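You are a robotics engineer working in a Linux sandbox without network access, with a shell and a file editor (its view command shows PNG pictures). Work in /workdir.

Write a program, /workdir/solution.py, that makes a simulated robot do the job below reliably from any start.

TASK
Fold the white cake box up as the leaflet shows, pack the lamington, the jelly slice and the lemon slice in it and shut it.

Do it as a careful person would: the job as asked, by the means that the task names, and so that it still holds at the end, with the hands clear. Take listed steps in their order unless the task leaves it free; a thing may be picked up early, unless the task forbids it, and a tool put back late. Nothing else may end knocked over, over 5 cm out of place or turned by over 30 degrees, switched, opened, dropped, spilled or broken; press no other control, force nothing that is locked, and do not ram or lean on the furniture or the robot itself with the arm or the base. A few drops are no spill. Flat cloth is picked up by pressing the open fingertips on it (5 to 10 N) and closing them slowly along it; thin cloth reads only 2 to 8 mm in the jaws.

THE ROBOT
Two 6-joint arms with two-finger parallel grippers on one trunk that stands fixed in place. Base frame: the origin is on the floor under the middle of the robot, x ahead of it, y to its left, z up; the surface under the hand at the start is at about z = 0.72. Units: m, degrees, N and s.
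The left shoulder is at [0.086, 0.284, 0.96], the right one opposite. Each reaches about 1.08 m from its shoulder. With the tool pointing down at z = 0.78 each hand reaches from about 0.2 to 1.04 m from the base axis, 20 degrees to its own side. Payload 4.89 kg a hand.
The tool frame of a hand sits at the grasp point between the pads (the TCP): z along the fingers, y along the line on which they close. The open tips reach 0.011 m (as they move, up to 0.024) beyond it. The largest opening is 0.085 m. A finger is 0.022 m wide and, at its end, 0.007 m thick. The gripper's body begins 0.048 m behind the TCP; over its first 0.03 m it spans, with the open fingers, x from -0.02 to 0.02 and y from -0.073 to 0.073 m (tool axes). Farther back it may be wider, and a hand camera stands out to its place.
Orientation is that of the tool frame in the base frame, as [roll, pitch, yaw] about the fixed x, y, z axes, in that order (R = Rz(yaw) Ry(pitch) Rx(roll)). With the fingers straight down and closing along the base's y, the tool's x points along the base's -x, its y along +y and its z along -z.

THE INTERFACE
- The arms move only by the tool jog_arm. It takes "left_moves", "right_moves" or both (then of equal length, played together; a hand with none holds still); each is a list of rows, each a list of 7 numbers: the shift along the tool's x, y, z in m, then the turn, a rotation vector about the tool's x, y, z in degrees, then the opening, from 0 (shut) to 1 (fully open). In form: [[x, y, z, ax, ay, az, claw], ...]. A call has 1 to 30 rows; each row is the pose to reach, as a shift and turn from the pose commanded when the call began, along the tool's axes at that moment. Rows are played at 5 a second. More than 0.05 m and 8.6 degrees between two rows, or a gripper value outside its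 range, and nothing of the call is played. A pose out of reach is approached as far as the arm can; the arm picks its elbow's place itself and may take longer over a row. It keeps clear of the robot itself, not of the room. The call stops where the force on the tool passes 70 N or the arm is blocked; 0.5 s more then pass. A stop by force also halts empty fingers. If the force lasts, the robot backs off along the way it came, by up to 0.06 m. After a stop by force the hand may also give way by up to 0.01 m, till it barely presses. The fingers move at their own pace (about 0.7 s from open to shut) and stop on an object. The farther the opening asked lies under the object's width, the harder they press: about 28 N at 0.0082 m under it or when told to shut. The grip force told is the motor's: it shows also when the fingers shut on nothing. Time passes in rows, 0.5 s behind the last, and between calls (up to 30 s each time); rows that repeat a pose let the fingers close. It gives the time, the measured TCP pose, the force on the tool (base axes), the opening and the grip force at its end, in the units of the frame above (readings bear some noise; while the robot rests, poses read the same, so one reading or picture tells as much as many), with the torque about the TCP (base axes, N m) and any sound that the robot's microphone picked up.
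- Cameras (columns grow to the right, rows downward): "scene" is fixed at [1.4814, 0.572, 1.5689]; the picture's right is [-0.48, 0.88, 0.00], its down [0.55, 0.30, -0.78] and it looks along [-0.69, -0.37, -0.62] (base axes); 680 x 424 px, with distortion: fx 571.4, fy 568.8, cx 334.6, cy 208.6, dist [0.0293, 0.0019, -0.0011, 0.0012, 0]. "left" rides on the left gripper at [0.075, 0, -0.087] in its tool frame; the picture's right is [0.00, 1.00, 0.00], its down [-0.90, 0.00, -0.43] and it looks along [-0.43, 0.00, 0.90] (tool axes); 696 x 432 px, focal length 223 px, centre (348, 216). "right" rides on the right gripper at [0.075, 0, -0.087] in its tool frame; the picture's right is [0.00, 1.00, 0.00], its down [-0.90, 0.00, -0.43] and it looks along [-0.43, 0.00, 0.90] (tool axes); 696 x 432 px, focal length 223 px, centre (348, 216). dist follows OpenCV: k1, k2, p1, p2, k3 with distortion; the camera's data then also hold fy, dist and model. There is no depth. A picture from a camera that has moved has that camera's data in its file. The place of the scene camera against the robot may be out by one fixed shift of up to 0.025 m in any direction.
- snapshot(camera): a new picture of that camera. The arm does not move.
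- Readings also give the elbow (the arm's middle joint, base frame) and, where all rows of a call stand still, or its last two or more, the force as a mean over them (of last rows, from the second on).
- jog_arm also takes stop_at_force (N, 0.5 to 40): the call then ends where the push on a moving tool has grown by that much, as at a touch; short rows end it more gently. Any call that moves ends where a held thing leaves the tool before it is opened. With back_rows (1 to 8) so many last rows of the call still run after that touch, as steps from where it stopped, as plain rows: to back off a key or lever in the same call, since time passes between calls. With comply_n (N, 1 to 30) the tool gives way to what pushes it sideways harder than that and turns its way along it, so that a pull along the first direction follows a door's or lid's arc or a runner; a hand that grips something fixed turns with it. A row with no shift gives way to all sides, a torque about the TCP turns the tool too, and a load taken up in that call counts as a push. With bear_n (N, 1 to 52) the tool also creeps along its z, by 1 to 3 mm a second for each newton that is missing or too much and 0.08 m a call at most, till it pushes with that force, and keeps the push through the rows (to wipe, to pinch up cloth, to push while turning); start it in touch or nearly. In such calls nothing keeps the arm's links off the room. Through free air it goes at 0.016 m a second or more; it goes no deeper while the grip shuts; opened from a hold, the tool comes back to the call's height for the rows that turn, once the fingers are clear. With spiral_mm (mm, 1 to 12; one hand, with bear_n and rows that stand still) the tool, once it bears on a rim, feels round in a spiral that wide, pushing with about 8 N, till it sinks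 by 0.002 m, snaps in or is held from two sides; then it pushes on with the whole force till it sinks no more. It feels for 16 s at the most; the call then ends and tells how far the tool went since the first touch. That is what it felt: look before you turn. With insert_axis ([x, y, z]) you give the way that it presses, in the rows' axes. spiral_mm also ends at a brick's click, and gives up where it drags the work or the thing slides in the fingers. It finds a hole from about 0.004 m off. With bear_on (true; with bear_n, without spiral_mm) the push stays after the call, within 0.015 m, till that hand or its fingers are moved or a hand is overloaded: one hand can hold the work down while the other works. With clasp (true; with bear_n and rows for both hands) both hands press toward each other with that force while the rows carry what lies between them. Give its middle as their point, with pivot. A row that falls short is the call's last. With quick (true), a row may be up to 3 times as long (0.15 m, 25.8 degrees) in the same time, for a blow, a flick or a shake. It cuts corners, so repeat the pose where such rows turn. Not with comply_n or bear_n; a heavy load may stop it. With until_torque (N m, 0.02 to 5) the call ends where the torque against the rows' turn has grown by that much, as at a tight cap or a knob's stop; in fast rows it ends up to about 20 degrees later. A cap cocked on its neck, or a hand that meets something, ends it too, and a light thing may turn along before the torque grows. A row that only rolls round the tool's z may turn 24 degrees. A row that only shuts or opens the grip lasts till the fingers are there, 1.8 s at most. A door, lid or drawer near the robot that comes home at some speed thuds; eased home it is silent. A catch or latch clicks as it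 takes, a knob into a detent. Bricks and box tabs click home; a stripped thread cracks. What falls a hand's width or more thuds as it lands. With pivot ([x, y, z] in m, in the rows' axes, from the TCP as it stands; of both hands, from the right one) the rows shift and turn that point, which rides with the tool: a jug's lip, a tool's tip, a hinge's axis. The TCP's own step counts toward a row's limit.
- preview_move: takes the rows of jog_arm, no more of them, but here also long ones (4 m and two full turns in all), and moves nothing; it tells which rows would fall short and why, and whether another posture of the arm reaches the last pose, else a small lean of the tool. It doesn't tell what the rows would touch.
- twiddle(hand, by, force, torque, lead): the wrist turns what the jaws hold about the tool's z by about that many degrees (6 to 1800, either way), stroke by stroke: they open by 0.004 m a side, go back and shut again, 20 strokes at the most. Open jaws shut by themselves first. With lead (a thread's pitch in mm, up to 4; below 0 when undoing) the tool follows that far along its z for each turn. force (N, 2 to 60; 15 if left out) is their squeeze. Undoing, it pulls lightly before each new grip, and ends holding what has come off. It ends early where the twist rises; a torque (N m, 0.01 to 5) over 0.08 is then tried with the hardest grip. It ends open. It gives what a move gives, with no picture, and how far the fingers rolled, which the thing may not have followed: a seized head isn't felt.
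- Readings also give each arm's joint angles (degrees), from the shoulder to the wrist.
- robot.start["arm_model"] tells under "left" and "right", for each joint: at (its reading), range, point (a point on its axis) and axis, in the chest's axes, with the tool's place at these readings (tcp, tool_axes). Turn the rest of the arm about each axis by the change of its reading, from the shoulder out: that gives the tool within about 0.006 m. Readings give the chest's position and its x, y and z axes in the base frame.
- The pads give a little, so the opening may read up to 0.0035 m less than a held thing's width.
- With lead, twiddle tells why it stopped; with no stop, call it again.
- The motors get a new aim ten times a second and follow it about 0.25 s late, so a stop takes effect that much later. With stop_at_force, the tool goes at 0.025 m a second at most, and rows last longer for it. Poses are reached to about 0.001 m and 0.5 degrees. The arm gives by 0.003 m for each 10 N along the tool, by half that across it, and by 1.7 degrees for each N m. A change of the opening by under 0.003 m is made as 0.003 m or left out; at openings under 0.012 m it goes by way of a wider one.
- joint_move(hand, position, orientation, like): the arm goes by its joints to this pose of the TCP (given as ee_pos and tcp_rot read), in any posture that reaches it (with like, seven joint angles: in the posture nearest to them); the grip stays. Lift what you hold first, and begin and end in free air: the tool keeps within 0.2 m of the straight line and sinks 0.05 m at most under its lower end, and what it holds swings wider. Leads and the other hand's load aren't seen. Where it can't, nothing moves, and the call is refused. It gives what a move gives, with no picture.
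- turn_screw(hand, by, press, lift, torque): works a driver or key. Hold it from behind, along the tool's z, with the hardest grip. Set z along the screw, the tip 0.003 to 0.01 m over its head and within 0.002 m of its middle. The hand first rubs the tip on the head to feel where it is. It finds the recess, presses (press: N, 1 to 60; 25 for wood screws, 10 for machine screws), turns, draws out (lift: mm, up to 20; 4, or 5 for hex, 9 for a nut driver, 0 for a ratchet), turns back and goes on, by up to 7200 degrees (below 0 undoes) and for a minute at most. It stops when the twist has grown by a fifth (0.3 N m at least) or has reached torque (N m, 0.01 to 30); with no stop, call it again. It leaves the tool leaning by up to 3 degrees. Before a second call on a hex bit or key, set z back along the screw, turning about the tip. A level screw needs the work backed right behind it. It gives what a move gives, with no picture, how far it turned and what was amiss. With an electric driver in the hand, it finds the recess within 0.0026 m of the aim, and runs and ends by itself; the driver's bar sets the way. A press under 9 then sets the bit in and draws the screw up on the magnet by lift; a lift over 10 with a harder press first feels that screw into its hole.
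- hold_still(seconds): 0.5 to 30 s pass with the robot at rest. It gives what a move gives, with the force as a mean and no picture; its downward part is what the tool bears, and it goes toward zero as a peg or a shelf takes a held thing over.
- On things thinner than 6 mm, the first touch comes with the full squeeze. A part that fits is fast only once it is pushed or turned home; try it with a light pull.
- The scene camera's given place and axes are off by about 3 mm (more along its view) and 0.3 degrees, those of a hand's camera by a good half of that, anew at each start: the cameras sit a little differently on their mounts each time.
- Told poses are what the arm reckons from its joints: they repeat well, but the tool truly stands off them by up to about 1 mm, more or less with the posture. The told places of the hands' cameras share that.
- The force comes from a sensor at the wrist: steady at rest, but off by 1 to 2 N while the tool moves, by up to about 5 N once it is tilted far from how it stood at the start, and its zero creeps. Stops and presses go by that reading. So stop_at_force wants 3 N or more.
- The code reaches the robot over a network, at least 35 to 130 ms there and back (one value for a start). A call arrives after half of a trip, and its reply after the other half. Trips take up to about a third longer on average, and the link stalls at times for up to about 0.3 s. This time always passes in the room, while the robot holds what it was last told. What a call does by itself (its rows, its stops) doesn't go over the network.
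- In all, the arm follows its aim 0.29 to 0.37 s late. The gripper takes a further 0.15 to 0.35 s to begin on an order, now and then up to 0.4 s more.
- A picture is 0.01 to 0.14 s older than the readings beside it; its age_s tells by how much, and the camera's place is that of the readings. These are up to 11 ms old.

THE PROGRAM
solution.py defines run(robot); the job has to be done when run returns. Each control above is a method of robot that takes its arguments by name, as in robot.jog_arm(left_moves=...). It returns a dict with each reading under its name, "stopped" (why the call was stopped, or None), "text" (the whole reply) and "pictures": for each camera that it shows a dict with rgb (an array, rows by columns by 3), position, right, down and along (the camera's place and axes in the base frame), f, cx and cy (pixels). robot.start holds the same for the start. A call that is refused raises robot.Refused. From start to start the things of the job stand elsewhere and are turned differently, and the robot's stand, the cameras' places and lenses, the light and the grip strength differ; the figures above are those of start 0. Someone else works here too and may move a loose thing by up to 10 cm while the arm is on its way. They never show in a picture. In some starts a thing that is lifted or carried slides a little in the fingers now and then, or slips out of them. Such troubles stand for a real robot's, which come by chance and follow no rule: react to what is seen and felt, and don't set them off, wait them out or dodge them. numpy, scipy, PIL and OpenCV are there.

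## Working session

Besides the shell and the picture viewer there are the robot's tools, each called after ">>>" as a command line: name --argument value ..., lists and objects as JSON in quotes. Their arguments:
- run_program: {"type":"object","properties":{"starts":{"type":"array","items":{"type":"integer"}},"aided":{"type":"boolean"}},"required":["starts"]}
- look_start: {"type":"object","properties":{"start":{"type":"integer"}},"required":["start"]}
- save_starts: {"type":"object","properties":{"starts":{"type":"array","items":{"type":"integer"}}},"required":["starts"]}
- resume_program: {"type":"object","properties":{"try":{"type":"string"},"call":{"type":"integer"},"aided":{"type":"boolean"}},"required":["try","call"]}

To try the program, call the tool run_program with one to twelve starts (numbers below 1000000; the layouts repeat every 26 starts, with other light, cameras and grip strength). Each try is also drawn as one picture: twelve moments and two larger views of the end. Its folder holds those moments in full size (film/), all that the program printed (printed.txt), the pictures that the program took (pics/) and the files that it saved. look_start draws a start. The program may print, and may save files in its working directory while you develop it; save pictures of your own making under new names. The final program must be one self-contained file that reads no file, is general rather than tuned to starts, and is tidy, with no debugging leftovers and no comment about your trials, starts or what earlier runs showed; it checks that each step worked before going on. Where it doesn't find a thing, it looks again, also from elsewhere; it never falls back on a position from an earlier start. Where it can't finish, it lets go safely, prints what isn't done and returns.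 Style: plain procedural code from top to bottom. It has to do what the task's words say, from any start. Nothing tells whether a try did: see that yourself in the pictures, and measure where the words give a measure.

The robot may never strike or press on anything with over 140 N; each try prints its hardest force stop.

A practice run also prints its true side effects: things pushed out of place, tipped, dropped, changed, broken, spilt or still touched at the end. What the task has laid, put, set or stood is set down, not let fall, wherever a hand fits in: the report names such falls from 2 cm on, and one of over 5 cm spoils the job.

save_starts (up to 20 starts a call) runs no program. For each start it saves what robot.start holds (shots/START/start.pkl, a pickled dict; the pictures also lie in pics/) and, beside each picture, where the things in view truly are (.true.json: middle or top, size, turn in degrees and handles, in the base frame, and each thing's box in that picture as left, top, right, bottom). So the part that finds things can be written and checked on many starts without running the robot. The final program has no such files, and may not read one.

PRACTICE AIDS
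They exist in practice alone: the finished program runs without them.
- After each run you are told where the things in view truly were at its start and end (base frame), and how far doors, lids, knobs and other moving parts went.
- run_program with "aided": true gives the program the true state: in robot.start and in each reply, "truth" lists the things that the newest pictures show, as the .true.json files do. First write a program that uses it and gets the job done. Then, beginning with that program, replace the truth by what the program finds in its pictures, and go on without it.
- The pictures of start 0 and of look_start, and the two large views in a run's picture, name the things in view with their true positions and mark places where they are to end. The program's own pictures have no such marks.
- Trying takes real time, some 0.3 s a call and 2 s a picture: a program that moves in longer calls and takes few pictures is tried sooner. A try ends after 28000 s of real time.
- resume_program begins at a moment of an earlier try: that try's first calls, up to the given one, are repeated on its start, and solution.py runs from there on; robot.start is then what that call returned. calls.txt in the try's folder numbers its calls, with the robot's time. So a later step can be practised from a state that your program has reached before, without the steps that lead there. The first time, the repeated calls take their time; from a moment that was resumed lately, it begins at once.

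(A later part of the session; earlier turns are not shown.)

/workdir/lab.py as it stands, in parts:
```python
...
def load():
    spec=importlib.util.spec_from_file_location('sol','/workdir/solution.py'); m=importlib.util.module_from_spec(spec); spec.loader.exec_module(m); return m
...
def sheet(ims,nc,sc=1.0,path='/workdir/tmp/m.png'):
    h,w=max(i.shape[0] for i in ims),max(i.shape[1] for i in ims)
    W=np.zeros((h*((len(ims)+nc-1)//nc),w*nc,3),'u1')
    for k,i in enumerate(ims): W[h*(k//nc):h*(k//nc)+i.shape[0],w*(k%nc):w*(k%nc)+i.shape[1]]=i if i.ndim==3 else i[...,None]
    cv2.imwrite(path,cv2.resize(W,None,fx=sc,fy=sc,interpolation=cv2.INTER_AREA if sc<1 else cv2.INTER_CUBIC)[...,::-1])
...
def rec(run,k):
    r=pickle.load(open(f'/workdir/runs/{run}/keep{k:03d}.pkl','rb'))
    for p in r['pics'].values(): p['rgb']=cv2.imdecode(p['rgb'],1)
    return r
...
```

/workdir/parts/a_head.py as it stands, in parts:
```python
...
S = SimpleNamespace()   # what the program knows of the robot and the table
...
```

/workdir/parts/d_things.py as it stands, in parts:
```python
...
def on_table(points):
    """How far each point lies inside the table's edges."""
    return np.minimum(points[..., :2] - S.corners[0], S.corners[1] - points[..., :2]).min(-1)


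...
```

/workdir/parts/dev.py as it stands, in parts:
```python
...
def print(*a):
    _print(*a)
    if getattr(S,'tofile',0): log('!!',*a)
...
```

>>> run_program --starts '[55,60,72,71,57,48]' --aided true

```text
start 55: the program ran to its end; ended at 1763 s after 751 calls; force stops 0; side effects: none; picture: runs/046_start55/film.png
truly, at the start (base frame, m): white cake box middle [0.667, 0.008, 0.721], turned 47.0 degrees; lamington middle [1.04, -0.093, 0.743], turned 11.0 degrees; white cake box inside top [0.666, 0.009, 0.723], turned 47.0 degrees; jelly slice middle [1.031, -0.019, 0.742], turned 4.0 degrees; lemon slice middle [1.023, 0.056, 0.742], turned 9.0 degrees; cake box leaflet middle [0.616, -0.332, 0.853], turned 179.0 degrees; white cake box lid middle [0.505, 0.159, 0.721], turned to 0.0 degrees (shut 90.0, open 0.0); white cake box right lid wing middle [0.57, 0.232, 0.721], turned to 0.0 degrees (shut 90.0, open 0.0); white cake box left front ear middle [0.675, -0.148, 0.721], turned to -0.0 degrees (shut 90.0, open 0.0); white cake box back wall middle [0.584, 0.085, 0.721], turned to -0.0 degrees (shut 90.0, open 0.0); white cake box lid flap middle [0.43, 0.229, 0.721], turned to 0.0 degrees (shut 90.0, open 0.0); white cake box right back ear middle [0.658, 0.163, 0.721], turned to 0.0 degrees (shut 90.0, open 0.0); white cake box left lid wing middle [0.436, 0.09, 0.721], turned to 0.0 degrees (shut 90.0, open 0.0); white cake box inner wall middle [0.793, -0.11, 0.721], turned to -0.0 degrees (shut 90.0, open 0.0); white cake box left back ear middle [0.511, 0.006, 0.721], turned to 0.0 degrees (shut 90.0, open 0.0); white cake box wall top middle [0.771, -0.09, 0.721], turned to -0.0 degrees (shut 90.0, open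 0.0)
truly, at the end (base frame, m): white cake box middle [0.54, 0.001, 0.721], turned -61.0 degrees; lamington middle [0.505, 0.012, 0.736], turned 30.0 degrees; white cake box inside top [0.542, 0.002, 0.723], turned -61.0 degrees; jelly slice middle [0.541, -0.046, 0.735], turned -61.0 degrees; lemon slice middle [1.042, 0.053, 0.742], turned -31.0 degrees; cake box leaflet middle [0.616, -0.332, 0.853], turned 179.0 degrees; white cake box left lid wing middle [0.668, 0.159, 0.817], turned to 93.2 degrees (shut 90.0, open 0.0); white cake box lid flap middle [0.768, 0.128, 0.866], turned to 66.6 degrees (shut 90.0, open 0.0); white cake box right front ear middle [0.493, -0.085, 0.749], turned to 89.6 degrees (shut 90.0, open 0.0); white cake box left back ear middle [0.587, 0.087, 0.748], turned to 91.2 degrees (shut 90.0, open 0.0); white cake box lid middle [0.713, 0.097, 0.798], turned to -0.8 degrees (shut 90.0, open 0.0); white cake box left side middle [0.5, 0.073, 0.748], turned to 89.2 degrees (shut 90.0, open 0.0); white cake box right side middle [0.58, -0.07, 0.748], turned to 88.9 degrees (shut 90.0, open 0.0); white cake box wall top middle [0.467, -0.039, 0.775], turned to 83.0 degrees (shut 90.0, open 0.0); white cake box front wall middle [0.465, -0.041, 0.748], turned to 89.5 degrees (shut 90.0, open 0.0); white cake box inner wall middle [0.471, -0.038, 0.749], turned to 96.2 degrees (shut 90.0, open 0.0)
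truly, parts that move: white cake box lid turns from 90 (shut) to 0 (open) degrees: 0 at the start, -0.8 to 11.1 on the way, -0.8 at the end; white cake box right lid wing turns from 90 (shut) to 0 (open) degrees: 0 at the start, 0 to 156.5 on the way, 91.4 at the end; white cake box left front ear turns from 90 (shut) to 0 (open) degrees: -0 at the start, -25.5 to 152.2 on the way, 89.6 at the end; white cake box back wall turns from 90 (shut) to 0 (open) degrees: -0 at the start, -0.1 to 88.5 on the way, 35.2 at the end; white cake box lid flap turns from 90 (shut) to 0 (open) degrees: 0 at the start, 0 to 118.7 on the way, 66.6 at the end; white cake box right back ear turns from 90 (shut) to 0 (open) degrees: 0 at the start, -22.2 to 158.1 on the way, 91.5 at the end; white cake box left lid wing turns from 90 (shut) to 0 (open) degrees: 0 at the start, 0 to 159.1 on the way, 93.2 at the end; white cake box inner wall turns from 90 (shut) to 0 (open) degrees: -0 at the start, -0 to 108.9 on the way, 96.2 at the end
jelly slice: the box was not where it had been
lemon slice: the cake slipped out of the fingers
cakes: the lemon slice could not be reached
cakes: the lemon slice could not be reached
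cakes: the lemon slice could not be reached
cakes: the lemon slice could not be reached
cakes: the lemon slice could not be reached
Stopped: cakes did not come right. Not done: cakes, lid.

start 60: the program ran to its end; ended at 1454 s after 677 calls; force stops 0; side effects: none; picture: runs/046_start60/film.png
truly, at the start (base frame, m): white cake box middle [0.685, 0.086, 0.721], turned 5.0 degrees; lamington middle [0.995, 0.187, 0.743], turned 51.0 degrees; white cake box inside top [0.685, 0.088, 0.723], turned 5.0 degrees; jelly slice middle [0.94, 0.238, 0.742], turned 44.0 degrees; lemon slice middle [0.885, 0.29, 0.742], turned 49.0 degrees; white cake box lid flap middle [0.657, 0.409, 0.721], turned to 0.0 degrees (shut 90.0, open 0.0); cake box leaflet middle [0.658, -0.242, 0.853], turned -177.0 degrees; white cake box left front ear middle [0.588, -0.035, 0.721], turned to -0.0 degrees (shut 90.0, open 0.0); white cake box lid middle [0.666, 0.307, 0.721], turned to 0.0 degrees (shut 90.0, open 0.0); white cake box left lid wing middle [0.568, 0.301, 0.721], turned to 0.0 degrees (shut 90.0, open 0.0); white cake box left side middle [0.578, 0.077, 0.721], turned to -0.0 degrees (shut 90.0, open 0.0); white cake box wall top middle [0.698, -0.057, 0.721], turned to -0.0 degrees (shut 90.0, open 0.0); white cake box front wall middle [0.695, -0.027, 0.721], turned to -0.0 degrees (shut 90.0, open 0.0); white cake box inner wall middle [0.701, -0.086, 0.721], turned to -0.0 degrees (shut 90.0, open 0.0); white cake box right lid wing middle [0.763, 0.318, 0.721], turned to 0.0 degrees (shut 90.0, open 0.0); white cake box back wall middle [0.676, 0.199, 0.721], turned to -0.0 degrees (shut 90.0, open 0.0)
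truly, at the end (base frame, m): white cake box middle [0.524, 0.082, 0.721], turned -41.0 degrees; lamington middle [0.544, 0.11, 0.736], turned 139.0 degrees; white cake box inside top [0.525, 0.084, 0.723], turned -41.0 degrees; jelly slice middle [0.945, 0.244, 0.742], turned 44.0 degrees; lemon slice middle [0.885, 0.29, 0.742], turned 49.0 degrees; white cake box left lid wing middle [0.591, 0.274, 0.817], turned to 92.7 degrees (shut 90.0, open 0.0); white cake box lid flap middle [0.695, 0.278, 0.866], turned to 66.5 degrees (shut 90.0, open 0.0); cake box leaflet middle [0.658, -0.242, 0.853], turned -177.0 degrees; white cake box lid middle [0.654, 0.231, 0.798], turned to -0.3 degrees (shut 90.0, open 0.0); white cake box right lid wing middle [0.705, 0.174, 0.817], turned to 92.5 degrees (shut 90.0, open 0.0); white cake box left back ear middle [0.538, 0.179, 0.749], turned to 92.5 degrees (shut 90.0, open 0.0); white cake box back wall middle [0.595, 0.164, 0.737], turned to 35.0 degrees (shut 90.0, open 0.0); white cake box left side middle [0.462, 0.137, 0.748], turned to 88.8 degrees (shut 90.0, open 0.0); white cake box right back ear middle [0.618, 0.11, 0.749], turned to 91.4 degrees (shut 90.0, open 0.0); white cake box wall top middle [0.469, 0.02, 0.775], turned to 83.3 degrees (shut 90.0, open 0.0); white cake box right side middle [0.585, 0.028, 0.748], turned to 88.8 degrees (shut 90.0, open 0.0)
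truly, parts that move: white cake box lid flap turns from 90 (shut) to 0 (open) degrees: 0 at the start, 0 to 117.5 on the way, 66.5 at the end; white cake box left front ear turns from 90 (shut) to 0 (open) degrees: -0 at the start, -21.9 to 149.2 on the way, 89.6 at the end; white cake box lid turns from 90 (shut) to 0 (open) degrees: 0 at the start, -0.3 to 11.9 on the way, -0.3 at the end; white cake box left lid wing turns from 90 (shut) to 0 (open) degrees: 0 at the start, 0 to 158.3 on the way, 92.7 at the end; white cake box left side turns from 90 (shut) to 0 (open) degrees: -0 at the start, -0 to 144.1 on the way, 88.8 at the end; white cake box wall top turns from 90 (shut) to 0 (open) degrees: -0 at the start, -0 to 144.5 on the way, 83.3 at the end; white cake box front wall turns from 90 (shut) to 0 (open) degrees: -0 at the start, -0 to 90.5 on the way, 89.5 at the end; white cake box inner wall turns from 90 (shut) to 0 (open) degrees: -0 at the start, -0 to 109.3 on the way, 95.8 at the end
lamington: the box was not where it had been
jelly slice: the cake slipped out of the fingers
cakes: the jelly slice was not found
cakes: the jelly slice was not found
cakes: the jelly slice was not found
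cakes: the jelly slice was not found
cakes: the jelly slice was not found
cakes: the jelly slice was not found
cakes: the jelly slice was not found
Stopped: cakes did not come right. Not done: cakes, lid.

start 72: the program ran to its end; ended at 1172 s after 539 calls; force stops 0; side effects: none; picture: runs/046_start72/film.png
truly, at the start (base frame, m): white cake box middle [0.582, 0.028, 0.721], turned 23.0 degrees; lamington middle [0.963, 0.08, 0.743], turned 133.0 degrees; white cake box inside top [0.581, 0.03, 0.723], turned 23.0 degrees; jelly slice middle [0.905, 0.032, 0.742], turned 126.0 degrees; lemon slice middle [0.847, -0.016, 0.742], turned 131.0 degrees; white cake box left front ear middle [0.527, -0.118, 0.721], turned to -0.0 degrees (shut 90.0, open 0.0); white cake box wall top middle [0.639, -0.103, 0.721], turned to -0.0 degrees (shut 90.0, open 0.0); white cake box inner wall middle [0.65, -0.13, 0.721], turned to -0.0 degrees (shut 90.0, open 0.0); white cake box front wall middle [0.627, -0.076, 0.721], turned to -0.0 degrees (shut 90.0, open 0.0); white cake box left side middle [0.482, -0.015, 0.721], turned to -0.0 degrees (shut 90.0, open 0.0); cake box leaflet middle [0.769, -0.249, 0.853], turned -164.0 degrees; white cake box right lid wing middle [0.582, 0.273, 0.721], turned to 0.0 degrees (shut 90.0, open 0.0); white cake box lid flap middle [0.453, 0.326, 0.721], turned to 0.0 degrees (shut 90.0, open 0.0); white cake box lid middle [0.494, 0.231, 0.721], turned to 0.0 degrees (shut 90.0, open 0.0); white cake box right front ear middle [0.726, -0.032, 0.721], turned to -0.0 degrees (shut 90.0, open 0.0); white cake box right back ear middle [0.636, 0.174, 0.721], turned to 0.0 degrees (shut 90.0, open 0.0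)
truly, at the end (base frame, m): white cake box middle [0.553, 0.038, 0.721], turned -22.0 degrees; lamington middle [0.523, 0.02, 0.736], turned 158.0 degrees; white cake box inside top [0.553, 0.039, 0.723], turned -22.0 degrees; jelly slice middle [0.595, 0.062, 0.735], turned 68.0 degrees; lemon slice middle [0.536, 0.084, 0.735], turned 68.0 degrees; white cake box left back ear middle [0.536, 0.135, 0.748], turned to 89.5 degrees (shut 90.0, open 0.0); cake box leaflet middle [0.769, -0.249, 0.853], turned -164.0 degrees; white cake box back wall middle [0.586, 0.119, 0.748], turned to 87.7 degrees (shut 90.0, open 0.0); white cake box left lid wing middle [0.483, 0.07, 0.753], turned to 91.4 degrees (shut 90.0, open 0.0); white cake box right back ear middle [0.633, 0.095, 0.748], turned to 89.5 degrees (shut 90.0, open 0.0); white cake box lid middle [0.555, 0.044, 0.773], turned to 93.1 degrees (shut 90.0, open 0.0); white cake box wall top middle [0.521, -0.04, 0.774], turned to 93.2 degrees (shut 90.0, open 0.0); white cake box left side middle [0.477, 0.069, 0.748], turned to 89.6 degrees (shut 90.0, open 0.0); white cake box front wall middle [0.52, -0.043, 0.748], turned to 89.5 degrees (shut 90.0, open 0.0); white cake box inner wall middle [0.522, -0.036, 0.748], turned to 87.1 degrees (shut 90.0, open 0.0); white cake box lid flap middle [0.524, -0.032, 0.75], turned to 85.5 degrees (shut 90.0, open 0.0)
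truly, parts that move: white cake box left front ear turns from 90 (shut) to 0 (open) degrees: -0 at the start, -27.9 to 156 on the way, 89.6 at the end; white cake box wall top turns from 90 (shut) to 0 (open) degrees: -0 at the start, -0 to 144 on the way, 93.2 at the end; white cake box inner wall turns from 90 (shut) to 0 (open) degrees: -0 at the start, -0 to 97.5 on the way, 87.1 at the end; white cake box front wall turns from 90 (shut) to 0 (open) degrees: -0 at the start, -0 to 90.5 on the way, 89.5 at the end; white cake box left side turns from 90 (shut) to 0 (open) degrees: -0 at the start, -0 to 146.7 on the way, 89.6 at the end; white cake box right lid wing turns from 90 (shut) to 0 (open) degrees: 0 at the start, 0 to 159 on the way, 92.2 at the end; white cake box lid flap turns from 90 (shut) to 0 (open) degrees: 0 at the start, 0 to 116.1 on the way, 85.5 at the end; white cake box lid turns from 90 (shut) to 0 (open) degrees: 0 at the start, -0.8 to 93.2 on the way, 93.1 at the end
jelly slice: the box was not where it had been
jelly slice: the cake slipped out of the fingers
lemon slice: the cake slipped out of the fingers
The box is folded, packed and shut.

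start 71: the program ran to its end; ended at 1059 s after 486 calls; force stops 0; side effects: none; picture: runs/046_start71/film.png
truly, at the start (base frame, m): white cake box middle [0.765, -0.241, 0.721], turned 135.0 degrees; lamington middle [0.863, 0.081, 0.743], turned -17.0 degrees; white cake box inside top [0.764, -0.242, 0.723], turned 135.0 degrees; jelly slice middle [0.89, 0.151, 0.742], turned -24.0 degrees; lemon slice middle [0.917, 0.221, 0.742], turned -19.0 degrees; white cake box back wall middle [0.685, -0.321, 0.721], turned to -0.0 degrees (shut 90.0, open 0.0); white cake box lid middle [0.609, -0.397, 0.721], turned to 0.0 degrees (shut 90.0, open 0.0); white cake box left back ear middle [0.762, -0.397, 0.721], turned to 0.0 degrees (shut 90.0, open 0.0); white cake box left lid wing middle [0.675, -0.469, 0.721], turned to 0.0 degrees (shut 90.0, open 0.0); white cake box right back ear middle [0.609, -0.244, 0.721], turned to 0.0 degrees (shut 90.0, open 0.0); white cake box right lid wing middle [0.537, -0.331, 0.721], turned to 0.0 degrees (shut 90.0, open 0.0); small serving board middle [0.89, 0.151, 0.725], turned -21.0 degrees; white cake box left side middle [0.842, -0.318, 0.721], turned to -0.0 degrees (shut 90.0, open 0.0); white cake box lid flap middle [0.536, -0.47, 0.721], turned to 0.0 degrees (shut 90.0, open 0.0); white cake box right side middle [0.689, -0.164, 0.721], turned to -0.0 degrees (shut 90.0, open 0.0); white cake box front wall middle [0.846, -0.161, 0.721], turned to -0.0 degrees (shut 90.0, open 0.0)
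truly, at the end (base frame, m): white cake box middle [0.614, -0.039, 0.721], turned -164.0 degrees; lamington middle [0.586, -0.049, 0.736], turned 107.0 degrees; white cake box inside top [0.615, -0.041, 0.723], turned -164.0 degrees; jelly slice middle [0.658, -0.063, 0.735], turned 16.0 degrees; lemon slice middle [0.638, -0.003, 0.735], turned -163.0 degrees; white cake box right back ear middle [0.588, -0.134, 0.748], turned to 89.5 degrees (shut 90.0, open 0.0); white cake box back wall middle [0.639, -0.123, 0.748], turned to 87.9 degrees (shut 90.0, open 0.0); white cake box right lid wing middle [0.542, -0.064, 0.752], turned to 92.7 degrees (shut 90.0, open 0.0); white cake box right side middle [0.536, -0.062, 0.748], turned to 89.5 degrees (shut 90.0, open 0.0); white cake box wall top middle [0.591, 0.041, 0.775], turned to 85.1 degrees (shut 90.0, open 0.0); white cake box lid middle [0.616, -0.046, 0.772], turned to 93.6 degrees (shut 90.0, open 0.0); white cake box front wall middle [0.59, 0.044, 0.748], turned to 89.5 degrees (shut 90.0, open 0.0); white cake box inner wall middle [0.592, 0.038, 0.749], turned to 95.3 degrees (shut 90.0, open 0.0); white cake box lid flap middle [0.593, 0.034, 0.748], turned to 84.9 degrees (shut 90.0, open 0.0)
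truly, parts that move: white cake box back wall turns from 90 (shut) to 0 (open) degrees: -0 at the start, -0.1 to 90.5 on the way, 87.9 at the end; white cake box lid turns from 90 (shut) to 0 (open) degrees: 0 at the start, -0.4 to 93.6 on the way, 93.6 at the end; white cake box left back ear turns from 90 (shut) to 0 (open) degrees: 0 at the start, -26.6 to 158.2 on the way, 89.8 at the end; white cake box left lid wing turns from 90 (shut) to 0 (open) degrees: 0 at the start, 0 to 157.3 on the way, 90.9 at the end; white cake box right back ear turns from 90 (shut) to 0 (open) degrees: 0 at the start, -27.9 to 158.9 on the way, 89.5 at the end; white cake box right lid wing turns from 90 (shut) to 0 (open) degrees: 0 at the start, 0 to 160.4 on the way, 92.7 at the end; white cake box left side turns from 90 (shut) to 0 (open) degrees: -0 at the start, -0 to 145.9 on the way, 89.5 at the end; white cake box lid flap turns from 90 (shut) to 0 (open) degrees: 0 at the start, 0 to 117.8 on the way, 84.9 at the end
lamington: the cake slipped out of the fingers
jelly slice: the box was not where it had been
The box is folded, packed and shut.

start 57: the program ran to its end; ended at 1016 s after 481 calls; force stops 0; side effects: none; picture: runs/046_start57/film.png
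truly, at the start (base frame, m): white cake box middle [0.617, 0.148, 0.721], turned 105.0 degrees; lamington middle [0.927, 0.099, 0.743], turned 177.0 degrees; white cake box inside top [0.616, 0.148, 0.723], turned 105.0 degrees; jelly slice middle [0.917, 0.025, 0.742], turned 170.0 degrees; lemon slice middle [0.908, -0.05, 0.742], turned 175.0 degrees; white cake box right side middle [0.59, 0.253, 0.721], turned to -0.0 degrees (shut 90.0, open 0.0); white cake box right back ear middle [0.481, 0.224, 0.721], turned to 0.0 degrees (shut 90.0, open 0.0); white cake box back wall middle [0.508, 0.12, 0.721], turned to -0.0 degrees (shut 90.0, open 0.0); cake box leaflet middle [0.696, -0.281, 0.853], turned -179.0 degrees; white cake box right front ear middle [0.699, 0.281, 0.721], turned to -0.0 degrees (shut 90.0, open 0.0); white cake box right lid wing middle [0.375, 0.186, 0.721], turned to 0.0 degrees (shut 90.0, open 0.0); white cake box front wall middle [0.727, 0.177, 0.721], turned to -0.0 degrees (shut 90.0, open 0.0); white cake box lid middle [0.403, 0.092, 0.721], turned to 0.0 degrees (shut 90.0, open 0.0); white cake box wall top middle [0.756, 0.185, 0.721], turned to -0.0 degrees (shut 90.0, open 0.0); white cake box left side middle [0.645, 0.044, 0.721], turned to -0.0 degrees (shut 90.0, open 0.0); white cake box left back ear middle [0.536, 0.015, 0.721], turned to 0.0 degrees (shut 90.0, open 0.0)
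truly, at the end (base frame, m): white cake box middle [0.628, 0.155, 0.721], turned 104.0 degrees; lamington middle [0.649, 0.189, 0.736], turned 104.0 degrees; white cake box inside top [0.626, 0.154, 0.723], turned 104.0 degrees; jelly slice middle [0.583, 0.176, 0.735], turned 14.0 degrees; lemon slice middle [0.599, 0.115, 0.735], turned -166.0 degrees; cake box leaflet middle [0.696, -0.281, 0.853], turned -179.0 degrees; white cake box right lid wing middle [0.606, 0.228, 0.753], turned to 92.0 degrees (shut 90.0, open 0.0); white cake box right side middle [0.608, 0.234, 0.748], turned to 89.4 degrees (shut 90.0, open 0.0); white cake box right back ear middle [0.534, 0.186, 0.748], turned to 89.5 degrees (shut 90.0, open 0.0); white cake box lid middle [0.621, 0.153, 0.773], turned to 93.2 degrees (shut 90.0, open 0.0); white cake box back wall middle [0.543, 0.134, 0.748], turned to 87.7 degrees (shut 90.0, open 0.0); white cake box right front ear middle [0.696, 0.226, 0.748], turned to 89.6 degrees (shut 90.0, open 0.0); white cake box wall top middle [0.709, 0.175, 0.774], turned to 92.1 degrees (shut 90.0, open 0.0); white cake box lid flap middle [0.701, 0.173, 0.75], turned to 85.2 degrees (shut 90.0, open 0.0); white cake box inner wall middle [0.706, 0.174, 0.748], turned to 88.4 degrees (shut 90.0, open 0.0); white cake box front wall middle [0.712, 0.176, 0.748], turned to 89.5 degrees (shut 90.0, open 0.0)
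truly, parts that move: white cake box right side turns from 90 (shut) to 0 (open) degrees: -0 at the start, -0 to 146.3 on the way, 89.4 at the end; white cake box right back ear turns from 90 (shut) to 0 (open) degrees: 0 at the start, -27.9 to 158.1 on the way, 89.5 at the end; white cake box back wall turns from 90 (shut) to 0 (open) degrees: -0 at the start, -0.1 to 90.5 on the way, 87.7 at the end; white cake box right front ear turns from 90 (shut) to 0 (open) degrees: -0 at the start, -27.9 to 149.9 on the way, 89.6 at the end; white cake box right lid wing turns from 90 (shut) to 0 (open) degrees: 0 at the start, 0 to 159 on the way, 92 at the end; white cake box front wall turns from 90 (shut) to 0 (open) degrees: -0 at the start, -0 to 90.5 on the way, 89.5 at the end; white cake box lid turns from 90 (shut) to 0 (open) degrees: 0 at the start, -0.6 to 93.2 on the way, 93.2 at the end; white cake box wall top turns from 90 (shut) to 0 (open) degrees: -0 at the start, -0 to 149.3 on the way, 92.1 at the end
lamington: the cake slipped out of the fingers
lemon slice: the box was not where it had been
The box is folded, packed and shut.

start 48: the program ran to its end; ended at 1461 s after 689 calls; force stops 0; side effects: none; picture: runs/046_start48/film.png
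truly, at the start (base frame, m): white cake box middle [0.609, -0.041, 0.721], turned 79.0 degrees; lamington middle [0.981, -0.174, 0.743], turned 169.0 degrees; white cake box inside top [0.608, -0.041, 0.723], turned 79.0 degrees; jelly slice middle [0.962, -0.246, 0.742], turned 162.0 degrees; lemon slice middle [0.943, -0.319, 0.742], turned 167.0 degrees; cake box leaflet middle [0.603, -0.359, 0.853], turned 178.0 degrees; white cake box right back ear middle [0.52, 0.087, 0.721], turned to 0.0 degrees (shut 90.0, open 0.0); white cake box right side middle [0.631, 0.065, 0.721], turned to -0.0 degrees (shut 90.0, open 0.0); white cake box right lid wing middle [0.408, 0.099, 0.721], turned to 0.0 degrees (shut 90.0, open 0.0); white cake box back wall middle [0.498, -0.019, 0.721], turned to -0.0 degrees (shut 90.0, open 0.0); white cake box lid middle [0.392, 0.002, 0.721], turned to 0.0 degrees (shut 90.0, open 0.0); white cake box right front ear middle [0.741, 0.042, 0.721], turned to -0.0 degrees (shut 90.0, open 0.0); white cake box left side middle [0.588, -0.147, 0.721], turned to -0.0 degrees (shut 90.0, open 0.0); white cake box left front ear middle [0.698, -0.169, 0.721], turned to -0.0 degrees (shut 90.0, open 0.0); white cake box front wall middle [0.72, -0.064, 0.721], turned to -0.0 degrees (shut 90.0, open 0.0); white cake box left back ear middle [0.478, -0.125, 0.721], turned to 0.0 degrees (shut 90.0, open 0.0)
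truly, at the end (base frame, m): white cake box middle [0.551, 0.0, 0.721], turned 19.0 degrees; lamington middle [0.578, 0.013, 0.736], turned -71.0 degrees; white cake box inside top [0.55, 0.002, 0.723], turned 19.0 degrees; jelly slice middle [0.973, -0.252, 0.742], turned 121.0 degrees; lemon slice middle [0.943, -0.319, 0.742], turned 167.0 degrees; white cake box lid flap middle [0.467, 0.243, 0.87], turned to 65.7 degrees (shut 90.0, open 0.0); cake box leaflet middle [0.603, -0.359, 0.853], turned 178.0 degrees; white cake box right lid wing middle [0.562, 0.201, 0.819], turned to 92.5 degrees (shut 90.0, open 0.0); white cake box lid middle [0.487, 0.185, 0.801], turned to -0.4 degrees (shut 90.0, open 0.0); white cake box left lid wing middle [0.419, 0.152, 0.819], turned to 93.3 degrees (shut 90.0, open 0.0); white cake box wall top middle [0.578, -0.079, 0.775], turned to 85.6 degrees (shut 90.0, open 0.0); white cake box left front ear middle [0.528, -0.096, 0.749], turned to 89.6 degrees (shut 90.0, open 0.0); white cake box right back ear middle [0.574, 0.096, 0.749], turned to 90.8 degrees (shut 90.0, open 0.0); white cake box back wall middle [0.516, 0.102, 0.737], turned to 36.2 degrees (shut 90.0, open 0.0); white cake box front wall middle [0.579, -0.082, 0.748], turned to 89.5 degrees (shut 90.0, open 0.0); white cake box inner wall middle [0.577, -0.075, 0.749], turned to 93.6 degrees (shut 90.0, open 0.0)
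truly, parts that move: white cake box right back ear turns from 90 (shut) to 0 (open) degrees: 0 at the start, -23.4 to 157.6 on the way, 90.8 at the end; white cake box right side turns from 90 (shut) to 0 (open) degrees: -0 at the start, -0 to 144.7 on the way, 89 at the end; white cake box right lid wing turns from 90 (shut) to 0 (open) degrees: 0 at the start, 0 to 158 on the way, 92.5 at the end; white cake box back wall turns from 90 (shut) to 0 (open) degrees: -0 at the start, -0.1 to 87.7 on the way, 36.2 at the end; white cake box lid turns from 90 (shut) to 0 (open) degrees: 0 at the start, -0.4 to 10.3 on the way, -0.4 at the end; white cake box right front ear turns from 90 (shut) to 0 (open) degrees: -0 at the start, -23.5 to 150.1 on the way, 89.6 at the end; white cake box left side turns from 90 (shut) to 0 (open) degrees: -0 at the start, -0 to 145.8 on the way, 89 at the end; white cake box left front ear turns from 90 (shut) to 0 (open) degrees: -0 at the start, -26.5 to 151.8 on the way, 89.6 at the end
jelly slice: the cake slipped out of the fingers
cakes: the jelly slice was not found
cakes: the jelly slice was not found
cakes: the jelly slice was not found
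cakes: the jelly slice was not found
cakes: the jelly slice was not found
cakes: the jelly slice was not found
cakes: the jelly slice was not found
cakes: the jelly slice was not found
Stopped: cakes did not come right. Not done: cakes, lid.
```

```bash
cd /workdir
for s in 55 60 48; do echo == $s; grep -E " roll " runs/046_start$s/log.txt | cut -c1-170; awk '/INJECT slip/{p=1} p' runs/046_start$s/log.txt | cut -c1-190 | head -32; done
```

```text
== 55
512   roll [88.1 -0.3 31. ] [-0.6 -0.4  4.7] 36 box(0.6,2.4,-0.4) FW=90 IW=32 LBE=92 LFE=92 LS=91 RBE=91 RFE=92 RS=91 WT=99
1036 INJECT slip lemon slice [ 63.7 -52.6  -4.1]
1036 lemon slice -7 left slot [ -33.   34. -720.] lean -30 skew -40 tilt 0
1044   see#99 lemon slice [1023.    57.     8.5] base 10 score 1.00 err [-0.  -1.   0.5] z [0.73, 0.753] tilt 0
1075   grip 34.7 [2.9, 2.8, 2.4, 2.7]
1095   grip 34.7 [0.0, 0.0, 0.1, 0.0]
1100   grip 31.7 [0.1, 0.1, 0.0, 0.1]
!! lemon slice: the cake slipped out of the fingers
1105   grip 31.7 [0.1, 0.1, 0.0, 0.1]
1110   grip 31.7 [0.1, 0.1, 0.1, 0.1]
1122   see#100 l   0.93/194 err(1.3,-1.5,-0.2) 
1122   see#101 lemon slice [618.6 -10.9  67.5] base 3.0 score 0.00 err [423.4  63.9  81.5] z [0.73, 0.753] tilt 0
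1126   see#103 lemon slice [488.1 361.1  34.5] base 0 score 0.43 err [ 553.9 -308.1  -65.5] z [0.73, 0.753] tilt 0
1130   see#105 lemon slice [ 214.1 -102.4  -73.5] base 0 score 0.58 err [827.9 155.4  42.5] z [0.73, 0.753] tilt 0
1136   see#107 lemon slice [201.1 -64.4  -5.5] base 0 score 0.69 err [840.9 117.4 -25.5] z [0.73, 0.753] tilt 0
1141   see#109 lemon slice [887.6 361.6  56.5] base 0 score 0.39 err [ 154.4 -308.6  -87.5] z [0.73, 0.753] tilt 0
1145   see#111 lemon slice [200.6 -41.9  30.5] base 0 score 0.80 err [841.4  94.9 -61.5] z [0.73, 0.753] tilt 0
1145 CHECKPOINT cakes 488
1145 lemon slice 6 left slot [ -33.   34. -720.] lean -36 skew -30 tilt 0
1151   see#112 lemon slice [ 192.6 -121.4  -89.5] base 0 score 0.83 err [849.4 174.4  58.5] z [0.73, 0.753] tilt 0
1166   see#115 board [1029.5  -18.5    6.5] base 0 score 1.00
1166   see#115 lemon slice [202.6 -35.9  18.5] base 0 score 0.72 err [839.4  88.9 -49.5] z [0.73, 0.753] tilt 0
1166 lemon slice 10 left slot [ -33.   34. -720.] lean -36 skew -20 tilt 0
1172   see#116 lemon slice [ 204.1 -102.9    3.5] base 0 score 0.40 err [837.9 155.9 -34.5] z [0.73, 0.753] tilt 0
1187   see#119 board [1030.   -18.5    6.5] base 0 score 1.00
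1187   see#119 lemon slice [201.1 -36.4  21.5] base 0 score 0.86 err [840.9  89.4 -52.5] z [0.73, 0.753] tilt 0
1187 lemon slice 9 left slot [ -33.   34. -720.] lean -36 skew -20 tilt 0
1193   see#120 lemon slice [ 192.1 -117.9  -89.5] base 0 score 0.80 err [849.9 170.9  58.5] z [0.73, 0.753] tilt 0
1208   see#123 board [1030.   -18.5    6.5] base 0 score 1.00
1208   see#123 lemon slice [200.1 -36.9  13.5] base 0 score 0.65 err [841.9  89.9 -44.5] z [0.73, 0.753] tilt 0
1212   see#125 lemon slice [203.1 149.6  44.5] base 0 score 0.86 err [838.9 -96.6 -75.5] z [0.73, 0.753] tilt 0
1212 lemon slice 2 left slot [ -33.   34. -720.] lean -36 skew -40 tilt 0
1217   see#126 lemon slice [201.1  43.6  13.5] base 0 score 0.47 err [840.9   9.4 -44.5] z [0.73, 0.753] tilt 0
== 60
500   roll [89.1  0.1 30.1] [-1.6  0.6  2.4] 37 box(0.0,0.7,-0.6) FW=90 IW=33 LBE=92 LFE=91 LS=91 RBE=92 RFE=91 RS=90 WT=98
874 INJECT slip jelly slice [15.4 59.6 -9.1]
874 jelly slice 24 left slot [  32.  -31. -720.] lean 0 skew 0 tilt 0
880   see#80 jelly slice [940.  239.5  43.5] base 10 score 1.00 err [ 0.  -1.5  0.5] z [0.73, 0.755] tilt 0
   >> ['stopped in row 3 (left hand): the held thing left the tool; the commanded pose is now the measured one']
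896   grip 35.6 [1.0, 1.1, 1.0, 1.4]
916   grip 34.8 [0.1, 0.0, 0.0, 0.0]
921   grip 31.6 [0.1, 0.1, 0.0, 0.1]
!! jelly slice: the cake slipped out of the fingers
925   grip 31.6 [0.0, 0.1, 0.1, 0.0]
931   grip 31.6 [0.1, 0.1, 0.1, 0.1]
942   see#81 l   0.90/193 err(1.1,0.1,0.2) 
942   see#82 jelly slice [433.5  89.9 -13.5] base 0 score 0.00 err [511.5 154.1  57.5] z [0.73, 0.755] tilt 0
945   see#84 jelly slice [ 375.  -285.1  -35.5] base 0 score 0.06 err [570.  529.1  79.5] z [0.73, 0.755] tilt 0
950   see#86 jelly slice [144.5 -36.6  42.5] base 0 score 0.46 err [800.5 280.6   1.5] z [0.73, 0.755] tilt 0
956   see#88 jelly slice [140.5  55.4  69.5] base 0 score 0.35 err [804.5 188.6 -25.5] z [0.73, 0.755] tilt 0
960   see#90 jelly slice [ 859.  -128.1  -43.5] base 0 score 0.09 err [ 86.  372.1  87.5] z [0.73, 0.755] tilt 0
965   see#92 jelly slice [481.5 220.4  -0.5] base 0 score 0.28 err [463.5  23.6  44.5] z [0.73, 0.755] tilt 0
971   see#94 jelly slice [ 129.5 -182.1   52.5] base 0 score 0.24 err [815.5 426.1  -8.5] z [0.73, 0.755] tilt 0
975   see#96 jelly slice [ 403.5 -247.1   90.5] base 0 score 0.00 err [541.5 491.1 -46.5] z [0.73, 0.755] tilt 0
980   see#98 jelly slice [142.5 213.4  75.5] base 0 score 0.38 err [802.5  30.6 -31.5] z [0.73, 0.755] tilt 0
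986   see#100 jelly slice [136.  155.4  56.5] base 0 score 0.40 err [809.   88.6 -12.5] z [0.73, 0.755] tilt 0
!! cakes: the jelly slice was not found
994   see#101 l   0.87/193 err(1.2,-0.2,0.3) 
994 CHECKPOINT cakes 436
994 jelly slice 12 left slot [  32.  -31. -720.] lean 6 skew 0 tilt 0
999   see#102 jelly slice [545.5 110.4 -41.5] base 3.0 score 0.26 err [399.5 133.6  85.5] z [0.73, 0.755] tilt 0
1019   see#105 board [939.  239.5  47.5] base 0 score 1.00
1019   see#105 jelly slice [494.  214.9  14.5] base 0 score 0.28 err [451.   29.1  29.5] z [0.73, 0.755] tilt 0
1022   see#107 jelly slice [ 410.5 -294.6    0.5] base 0 score 0.25 err [534.5 538.6  43.5] z [0.73, 0.755] tilt 0
1027   see#109 jelly slice [146.5 -34.1  41.5] base 0 score 0.23 err [798.5 278.1   2.5] z [0.73, 0.755] tilt 0
1033   see#111 jelly slice [141.5  65.9  70.5] base 0 score 0.22 err [803.5 178.1 -26.5] z [0.73, 0.755] tilt 0
1037   see#113 jelly slice [832.  -84.1  88.5] base 0 score 0.07 err [113.  328.1 -44.5] z [0.73, 0.755] tilt 0
== 48
465   roll [88.6  0.4 31. ] [-0.1  2.   3.9] 36 box(1.2,-1.5,-0.0) FW=90 IW=31 LBE=91 LFE=92 LS=91 RBE=92 RFE=92 RS=90 WT=99
815 INJECT slip jelly slice [-38.4  61.5  18.7]
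815 jelly slice 5 right slot [ -33.  -34. -720.] lean -30 skew -40 tilt 0
826   see#82 jelly slice [ 961.5 -246.   -17.5] base 10 score 1.00 err [ 0.5  0.  -0.5] z [0.73, 0.755] tilt 0
855   grip 35.5 [1.9, 1.9, 1.3, 1.6]
874   grip 35.5 [0.1, 0.0, 0.1, 0.1]
880   grip 31.6 [0.1, 0.1, 0.0, 0.1]
!! jelly slice: the cake slipped out of the fingers
884   grip 31.6 [0.0, 0.0, 0.0, 0.2]
890   grip 31.6 [0.0, 0.0, 0.0, 0.0]
901   see#83 l   0.99/168 err(0.3,0.5,0.1) 
901   see#84 jelly slice [574.6   7.2 -81.5] base 3.0 score 0.10 err [ 398.4 -259.2   22.5] z [0.73, 0.755] tilt 0
904   see#86 jelly slice [128.1 238.2  17.5] base 0 score 0.31 err [ 844.9 -490.2  -76.5] z [0.73, 0.755] tilt 0
908   see#88 jelly slice [124.6 237.2  17.5] base 0 score 0.30 err [ 848.4 -489.2  -76.5] z [0.73, 0.755] tilt 0
915   see#90 jelly slice [148.6 124.7  66.5] base 0 score 0.38 err [ 824.4 -376.7   54.5] z [0.73, 0.755] tilt 0
920   see#92 jelly slice [ 886.6 -251.8   73.5] base 0 score 0.33 err [86.4 -0.2 47.5] z [0.73, 0.755] tilt 0
924   see#94 jelly slice [ 903.6 -374.3  -21.5] base 0 score 0.34 err [ 69.4 122.3 -37.5] z [0.73, 0.755] tilt 0
930   see#96 jelly slice [ 917.6 -378.3   -5.5] base 0 score 0.44 err [ 55.4 126.3 -53.5] z [0.73, 0.755] tilt 0
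935   see#98 jelly slice [151.1 245.7  17.5] base 0 score 0.30 err [ 821.9 -497.7  -76.5] z [0.73, 0.755] tilt 0
939   see#100 jelly slice [159.6 132.7  89.5] base 0 score 0.38 err [ 813.4 -384.7   31.5] z [0.73, 0.755] tilt 0
946   see#102 jelly slice [152.1  51.7  56.5] base 0 score 0.27 err [ 820.9 -303.7   64.5] z [0.73, 0.755] tilt 0
!! cakes: the jelly slice was not found
954   see#103 l   0.98/168 err(0.5,0.9,0.1) 
954 CHECKPOINT cakes 419
954 jelly slice 5 left slot [ -33.  -34. -720.] lean -6 skew 0 tilt 0
959   see#104 jelly slice [546.1 -52.8  74.5] base 3.0 score 0.00 err [ 426.9 -199.2   46.5] z [0.73, 0.755] tilt 0
974   see#107 board [ 960.5 -246.   -14.5] base 0 score 0.97
974   see#107 jelly slice [ 574.1 -133.8    0.5] base 0 score 0.03 err [ 398.9 -118.2  -59.5] z [0.73, 0.755] tilt 0
978   see#109 jelly slice [ 397.1 -231.3   45.5] base 0 score 0.10 err [575.9 -20.7  75.5] z [0.73, 0.755] tilt 0
982   see#111 jelly slice [152.1 148.7 -65.5] base 0 score 0.53 err [ 820.9 -400.7    6.5] z [0.73, 0.755] tilt 0
988   see#113 jelly slice [ 152.6  129.7 -103.5] base 0 score 0.40 err [ 820.4 -381.7   44.5] z [0.73, 0.755] tilt 0
992   see#115 jelly slice [ 892.1 -229.3   72.5] base 0 score 0.34 err [ 80.9 -22.7  48.5] z [0.73, 0.755] tilt 0
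997   see#117 jelly slice [ 918.6 -376.3  -28.5] base 0 score 0.47 err [ 54.4 124.3 -30.5] z [0.73, 0.755] tilt 0
```

```bash
cd /workdir && cat > tmp/fc.py <<'EOF'
import sys; sys.path.insert(0,'/workdir')
import lab,pickle,numpy as np,cv2
m=lab.load(); S=m.S
ims=[]
for run,ks in (('046_start60',(89,90,91,93)),('046_start48',(91,92,93,95))):
    for k in ks:
        r=lab.rec(run,k); ims.append(list(r['pics'].values())[0]['rgb'])
lab.sheet(ims,4,0.6)
EOF
python3 tmp/fc.py; sed -n 1,140p parts/d_eyes.py
```

```text
# ---------------------------------------------------------------- pictures

BLOOM = 0.45         # pixels by which a white face seems to outgrow its edge


def make_view(camera, picture):
    """A picture with its camera, a measure of how much each pixel looks like card, and a mask of the robot."""
    rgb = picture["rgb"].astype(np.float32)
    red, green, blue = cv2.split(cv2.GaussianBlur(rgb, (0, 0), 0.7))
    view = SimpleNamespace(
        camera=camera, rgb=rgb, position=1000 * np.array(picture["position"]),
        axes=np.array([picture["right"], picture["down"], picture["along"]]),
        focal=np.array([picture["f"], picture.get("fy", picture["f"])]), centre=np.array([picture["cx"], picture["cy"]]),
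        dist=picture.get("dist", [0.0] * 5), light=green + blue, pale=np.log((green + blue + 20) * (green + 10) / (red + 10)))
    view.free = ~robot_mask(view)
    grey = (red < 1.25 * green) & (blue > 0.68 * green) & (blue < 1.35 * green)
    view.white = np.where(grey & (green > 0.42 * np.percentile(green[view.free], 98)), 1, -1).astype(np.float32) * view.free
    return view


def robot_mask(view):
    height, width = view.light.shape
    pixels = np.stack(np.meshgrid(np.arange(2, width, 4), np.arange(2, height, 4)), -1)
    rays = np.concatenate([(pixels - view.centre) / view.focal, np.ones((*pixels.shape[:2], 1))], -1) @ view.axes
    rays /= np.linalg.norm(rays, axis=-1, keepdims=True)
    covered = np.zeros(rays.shape[:2], bool)
    for hand in HANDS:
        arm = arm_spheres(hand, S.pose[hand])
        first = HAND_SPHERES if hand == view.camera else 0
        centres, radii = arm.centres[0, first:] - view.position, arm.radii[first:] + (25 if view.camera == "scene" else 5)
        along = rays @ centres.T
        covered |= ((along > 0) & ((centres ** 2).sum(1) - along ** 2 < radii ** 2)).any(-1)
    covered = cv2.resize(covered.astype(np.uint8), (width, height), interpolation=cv2.INTER_NEAREST)
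    if view.camera != "scene":
        grip = S.pose[view.camera][6]
        notch, top = (0, -0.08) if view.camera == S.carrier else (max(0.3 * grip - 0.03, 0), 0.05)
        fingers = both_halves([(top + 2.2 * notch, 0), (top, notch), (top, 0.13 + 0.4 * grip), (0.83, 1.6), (1.2, 1.6)])
        cv2.fillPoly(covered, [(np.fliplr(fingers) * view.focal + view.centre).astype(np.int32)], 1)
    return covered > 0


def eye(view):
    """The camera's place and axes, corrected for the way it sits on its mount."""
    mount = S.mounts[view.camera]
    return view.position + mount[:3] @ view.axes, turn_about(mount[3:], 1).T @ view.axes


def project(view, points):
    """The pixels of points of the base frame; what lies behind the camera lands far outside the picture."""
    position, axes = eye(view)
    x, y, depth = np.moveaxis((points - position) @ axes.T, -1, 0)
    x, y = x / np.maximum(depth, 1.0), y / np.maximum(depth, 1.0)
    if any(view.dist):
        k1, k2, p1, p2, k3 = view.dist
        square = np.minimum(x * x + y * y, 2.0)
        radial = 1 + square * (k1 + square * (k2 + square * k3))
        x, y = x * radial + 2 * p1 * x * y + p2 * (square + 2 * x * x), y * radial + 2 * p2 * x * y + p1 * (square + 2 * y * y)
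    return np.stack([np.where(depth > 1.0, x, 50.0), y], -1) * view.focal + view.centre - 0.5


def sample(image, pixels):
    """The image's values at these pixels (rows of them), and zero outside it."""
    if not pixels.size:
        return np.zeros(pixels.shape[:-1] + image.shape[2:])
    return cv2.remap(np.asarray(image, np.float32), pixels.astype(np.float32), None, cv2.INTER_LINEAR)


def placed(points, places):
    """Points of a thing, for each of many places (x, y, yaw) of it on the table."""
    cos, sin = cosd(places[:, 2:]), sind(places[:, 2:])
    x, y, z = points.T
    return np.stack([places[:, :1] + cos * x - sin * y, places[:, 1:2] + sin * x + cos * y, S.table + z + 0 * cos], -1)


def place_grid(middle, reach, step):
    return np.stack(np.meshgrid(*[np.arange(-r, r + s / 2, s) + m for m, r, s in zip(middle, reach, step)]), -1).reshape(-1, 3)


def best_place(probes, places):
    """The place at which most probes agree; a probe is a view, an image of it, points of a thing and their weights."""
    score = np.zeros(len(places))
    for view, image, points, weights in probes:
        for k in range(0, len(places), 8000):
            score[k:k + 8000] += sample(image, project(view, placed(points, places[k:k + 8000]))) @ weights
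    return places[score.argmax()], score.max()


def fit_edges(views, shape, values, spread, searches=(12, 6, 4, 4)):
    """Adjust values (with this prior spread) till the white edges of a shape lie on those in the pictures.

    shape(values) gives a function that lists the edges for a view: points, outward steps and, if asked, which show.
    Gives the values and, for each view, which of its edge points show and which were found.
    """
    start, values, spread = np.array(values, float), np.array(values, float), np.array(spread, float)
    for search in searches:
        edges, found = shape(values), []
        for view in views:
            points, outward, shows = edges(view, True)
            pixels = project(view, points)
            normals = edge_normals(view, points, outward, pixels)
            offsets, seen = find_edges(view, pixels, normals, search, shows)
            slack = 1.2 + 1.2 * view.focal[0] / np.linalg.norm(points - view.position, axis=1)
            found.append(SimpleNamespace(pixels=pixels, normals=normals, offsets=offsets, slack=slack, shows=seen, hit=np.isfinite(offsets)))
        slopes = []
        for k, step in enumerate(0.02 * np.minimum(spread, 10)):
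            edges = shape(values + step * (np.arange(len(values)) == k))
            slopes.append(np.concatenate([((project(view, edges(view, False)[0][f.hit]) - f.pixels[f.hit]) * f.normals[f.hit]).sum(1)
                                          for view, f in zip(views, found)]) / step)
        slopes, offsets = np.transpose(slopes), np.concatenate([f.offsets[f.hit] for f in found])
        change = np.zeros(len(values))
        for scale in np.geomspace(search, max(search / 8, 1.0), 8):
            weights = 1 / (1 + ((offsets - slopes @ change) / scale) ** 2) ** 2
            normal = slopes.T @ (slopes * weights[:, None]) + np.diag(spread ** -2)
            change = np.linalg.solve(normal, slopes.T @ (weights * offsets) + (start - values) / spread ** 2)
        values += change
    shape(values)
    for f in found:
        f.hit = np.abs(np.nan_to_num(f.offsets, nan=np.inf)) < f.slack
    return values, found


def edge_normals(view, points, outward, pixels):
    """In the picture, the unit vectors that point out across edges; outward holds each edge's direction and its outside."""
    along = project(view, points + outward[:, 0]) - pixels
    normals = along[:, ::-1] * [1, -1] / np.maximum(np.linalg.norm(along, axis=1, keepdims=True), 1e-9)
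    return normals * np.sign(((project(view, points + outward[:, 1]) - pixels) * normals).sum(1, keepdims=True))


def find_edges(view, pixels, normals, search, shows):
    """How far along each normal the picture steps from card to something else (or NaN), and which could be looked at."""
    ticks = np.arange(-search - 3, search + 3.1, 0.5)
    line = pixels[:, None] + normals[:, None] * ticks[:, None]
    seen = shows & (sample(view.free, line[:, np.abs(ticks) <= 4]).min(1, initial=1) > 0.99)
    sideways = normals[:, None, ::-1] * [1.2, -1.2]
    pale, light = (sum(sample(image, line + k * sideways) for k in (-1, 0, 1)) / 3 for image in (view.pale, view.light))
    drop = (pale[:, :-4] - pale[:, 4:]) * (sample(view.free, line[:, 4:]) > 0.99)
    peak = (drop[:, 4:-4] * (1 - 0.5 * np.abs(ticks[6:-6]) / search)).argmax(1) + 6
    rows = np.arange(len(pixels))[:, None]
```

View /workdir/tmp/m.png

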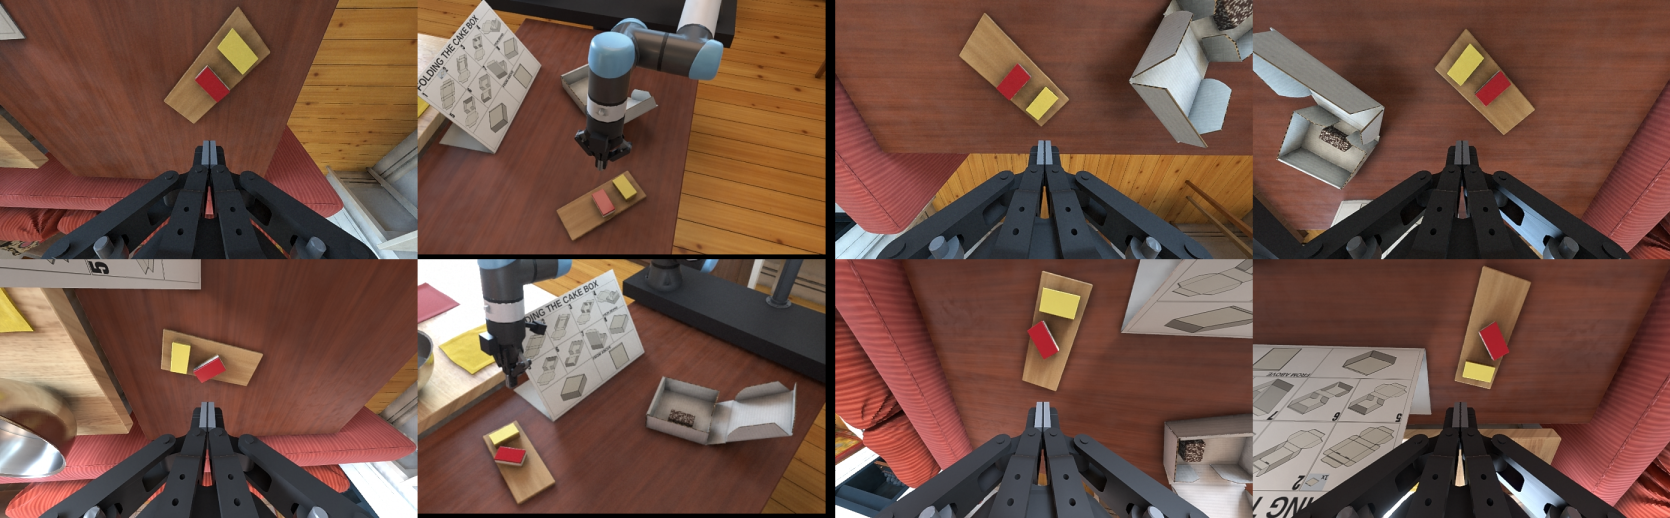

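```bash
cd /workdir && cat tmp/sv2.py | head -40; cat > tmp/ot.py <<'EOF'
import sys; sys.path.insert(0,'/workdir')
import lab,pickle,numpy as np,glob
m=lab.load(); S=m.S
out=[]
for run in sorted(glob.glob('runs/04[3-6]_*')):
    f=sorted(glob.glob(run+'/ck*.pkl'))
    if not f: continue
    st,T,last=pickle.load(open(f[0],'rb')); vars(S).update(st)
    out.append((round(min(m.on_table(p[:2]) for p,_ in S.blocks.values())),run[5:]))
print(sorted(out)[:8])
EOF
python3 tmp/ot.py
```

```text
import sys; sys.path.insert(0,'/workdir'); import lab,numpy as np,glob
m=lab.load(); S=m.S; np.set_printoptions(precision=1)
for run in sys.argv[1:]:
    if run.startswith('034'):
        R=lab.recs(run); lab.setup(m,int(run.split('start')[1])); S.carrier=None; V=lab.views(m,R,('survey','parked')); lab.truth(m,R)
    else:
        V=[lab.restore(m,run,k)[0] for k in range(1,10)]; S.T=lab.rec(run,16)['T']
    S.box=m.search_blank(V); m.calibrate(V); S.corners=m.find_table(V)
    board,plain=m.search_block('board',V,0,(750,0),450); s=f'{run} {len(V)} board {plain:.2f}'
    for n in m.CAKES:
        p,sc=m.search_block(n,V,10,board,220); t=S.T[n]; s+=f" | {sc:.2f} {np.r_[1000*np.array(t['centre'][:2])-p[:2],(t['yaw']-p[2]+90)%180-90]}"
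    print(s,flush=True)
[(122, '043_start37'), (123, '044_start32'), (150, '046_start60'), (151, '044_start34'), (182, '046_start48'), (192, '045_start51'), (203, '045_start42'), (235, '045_start41')]
```

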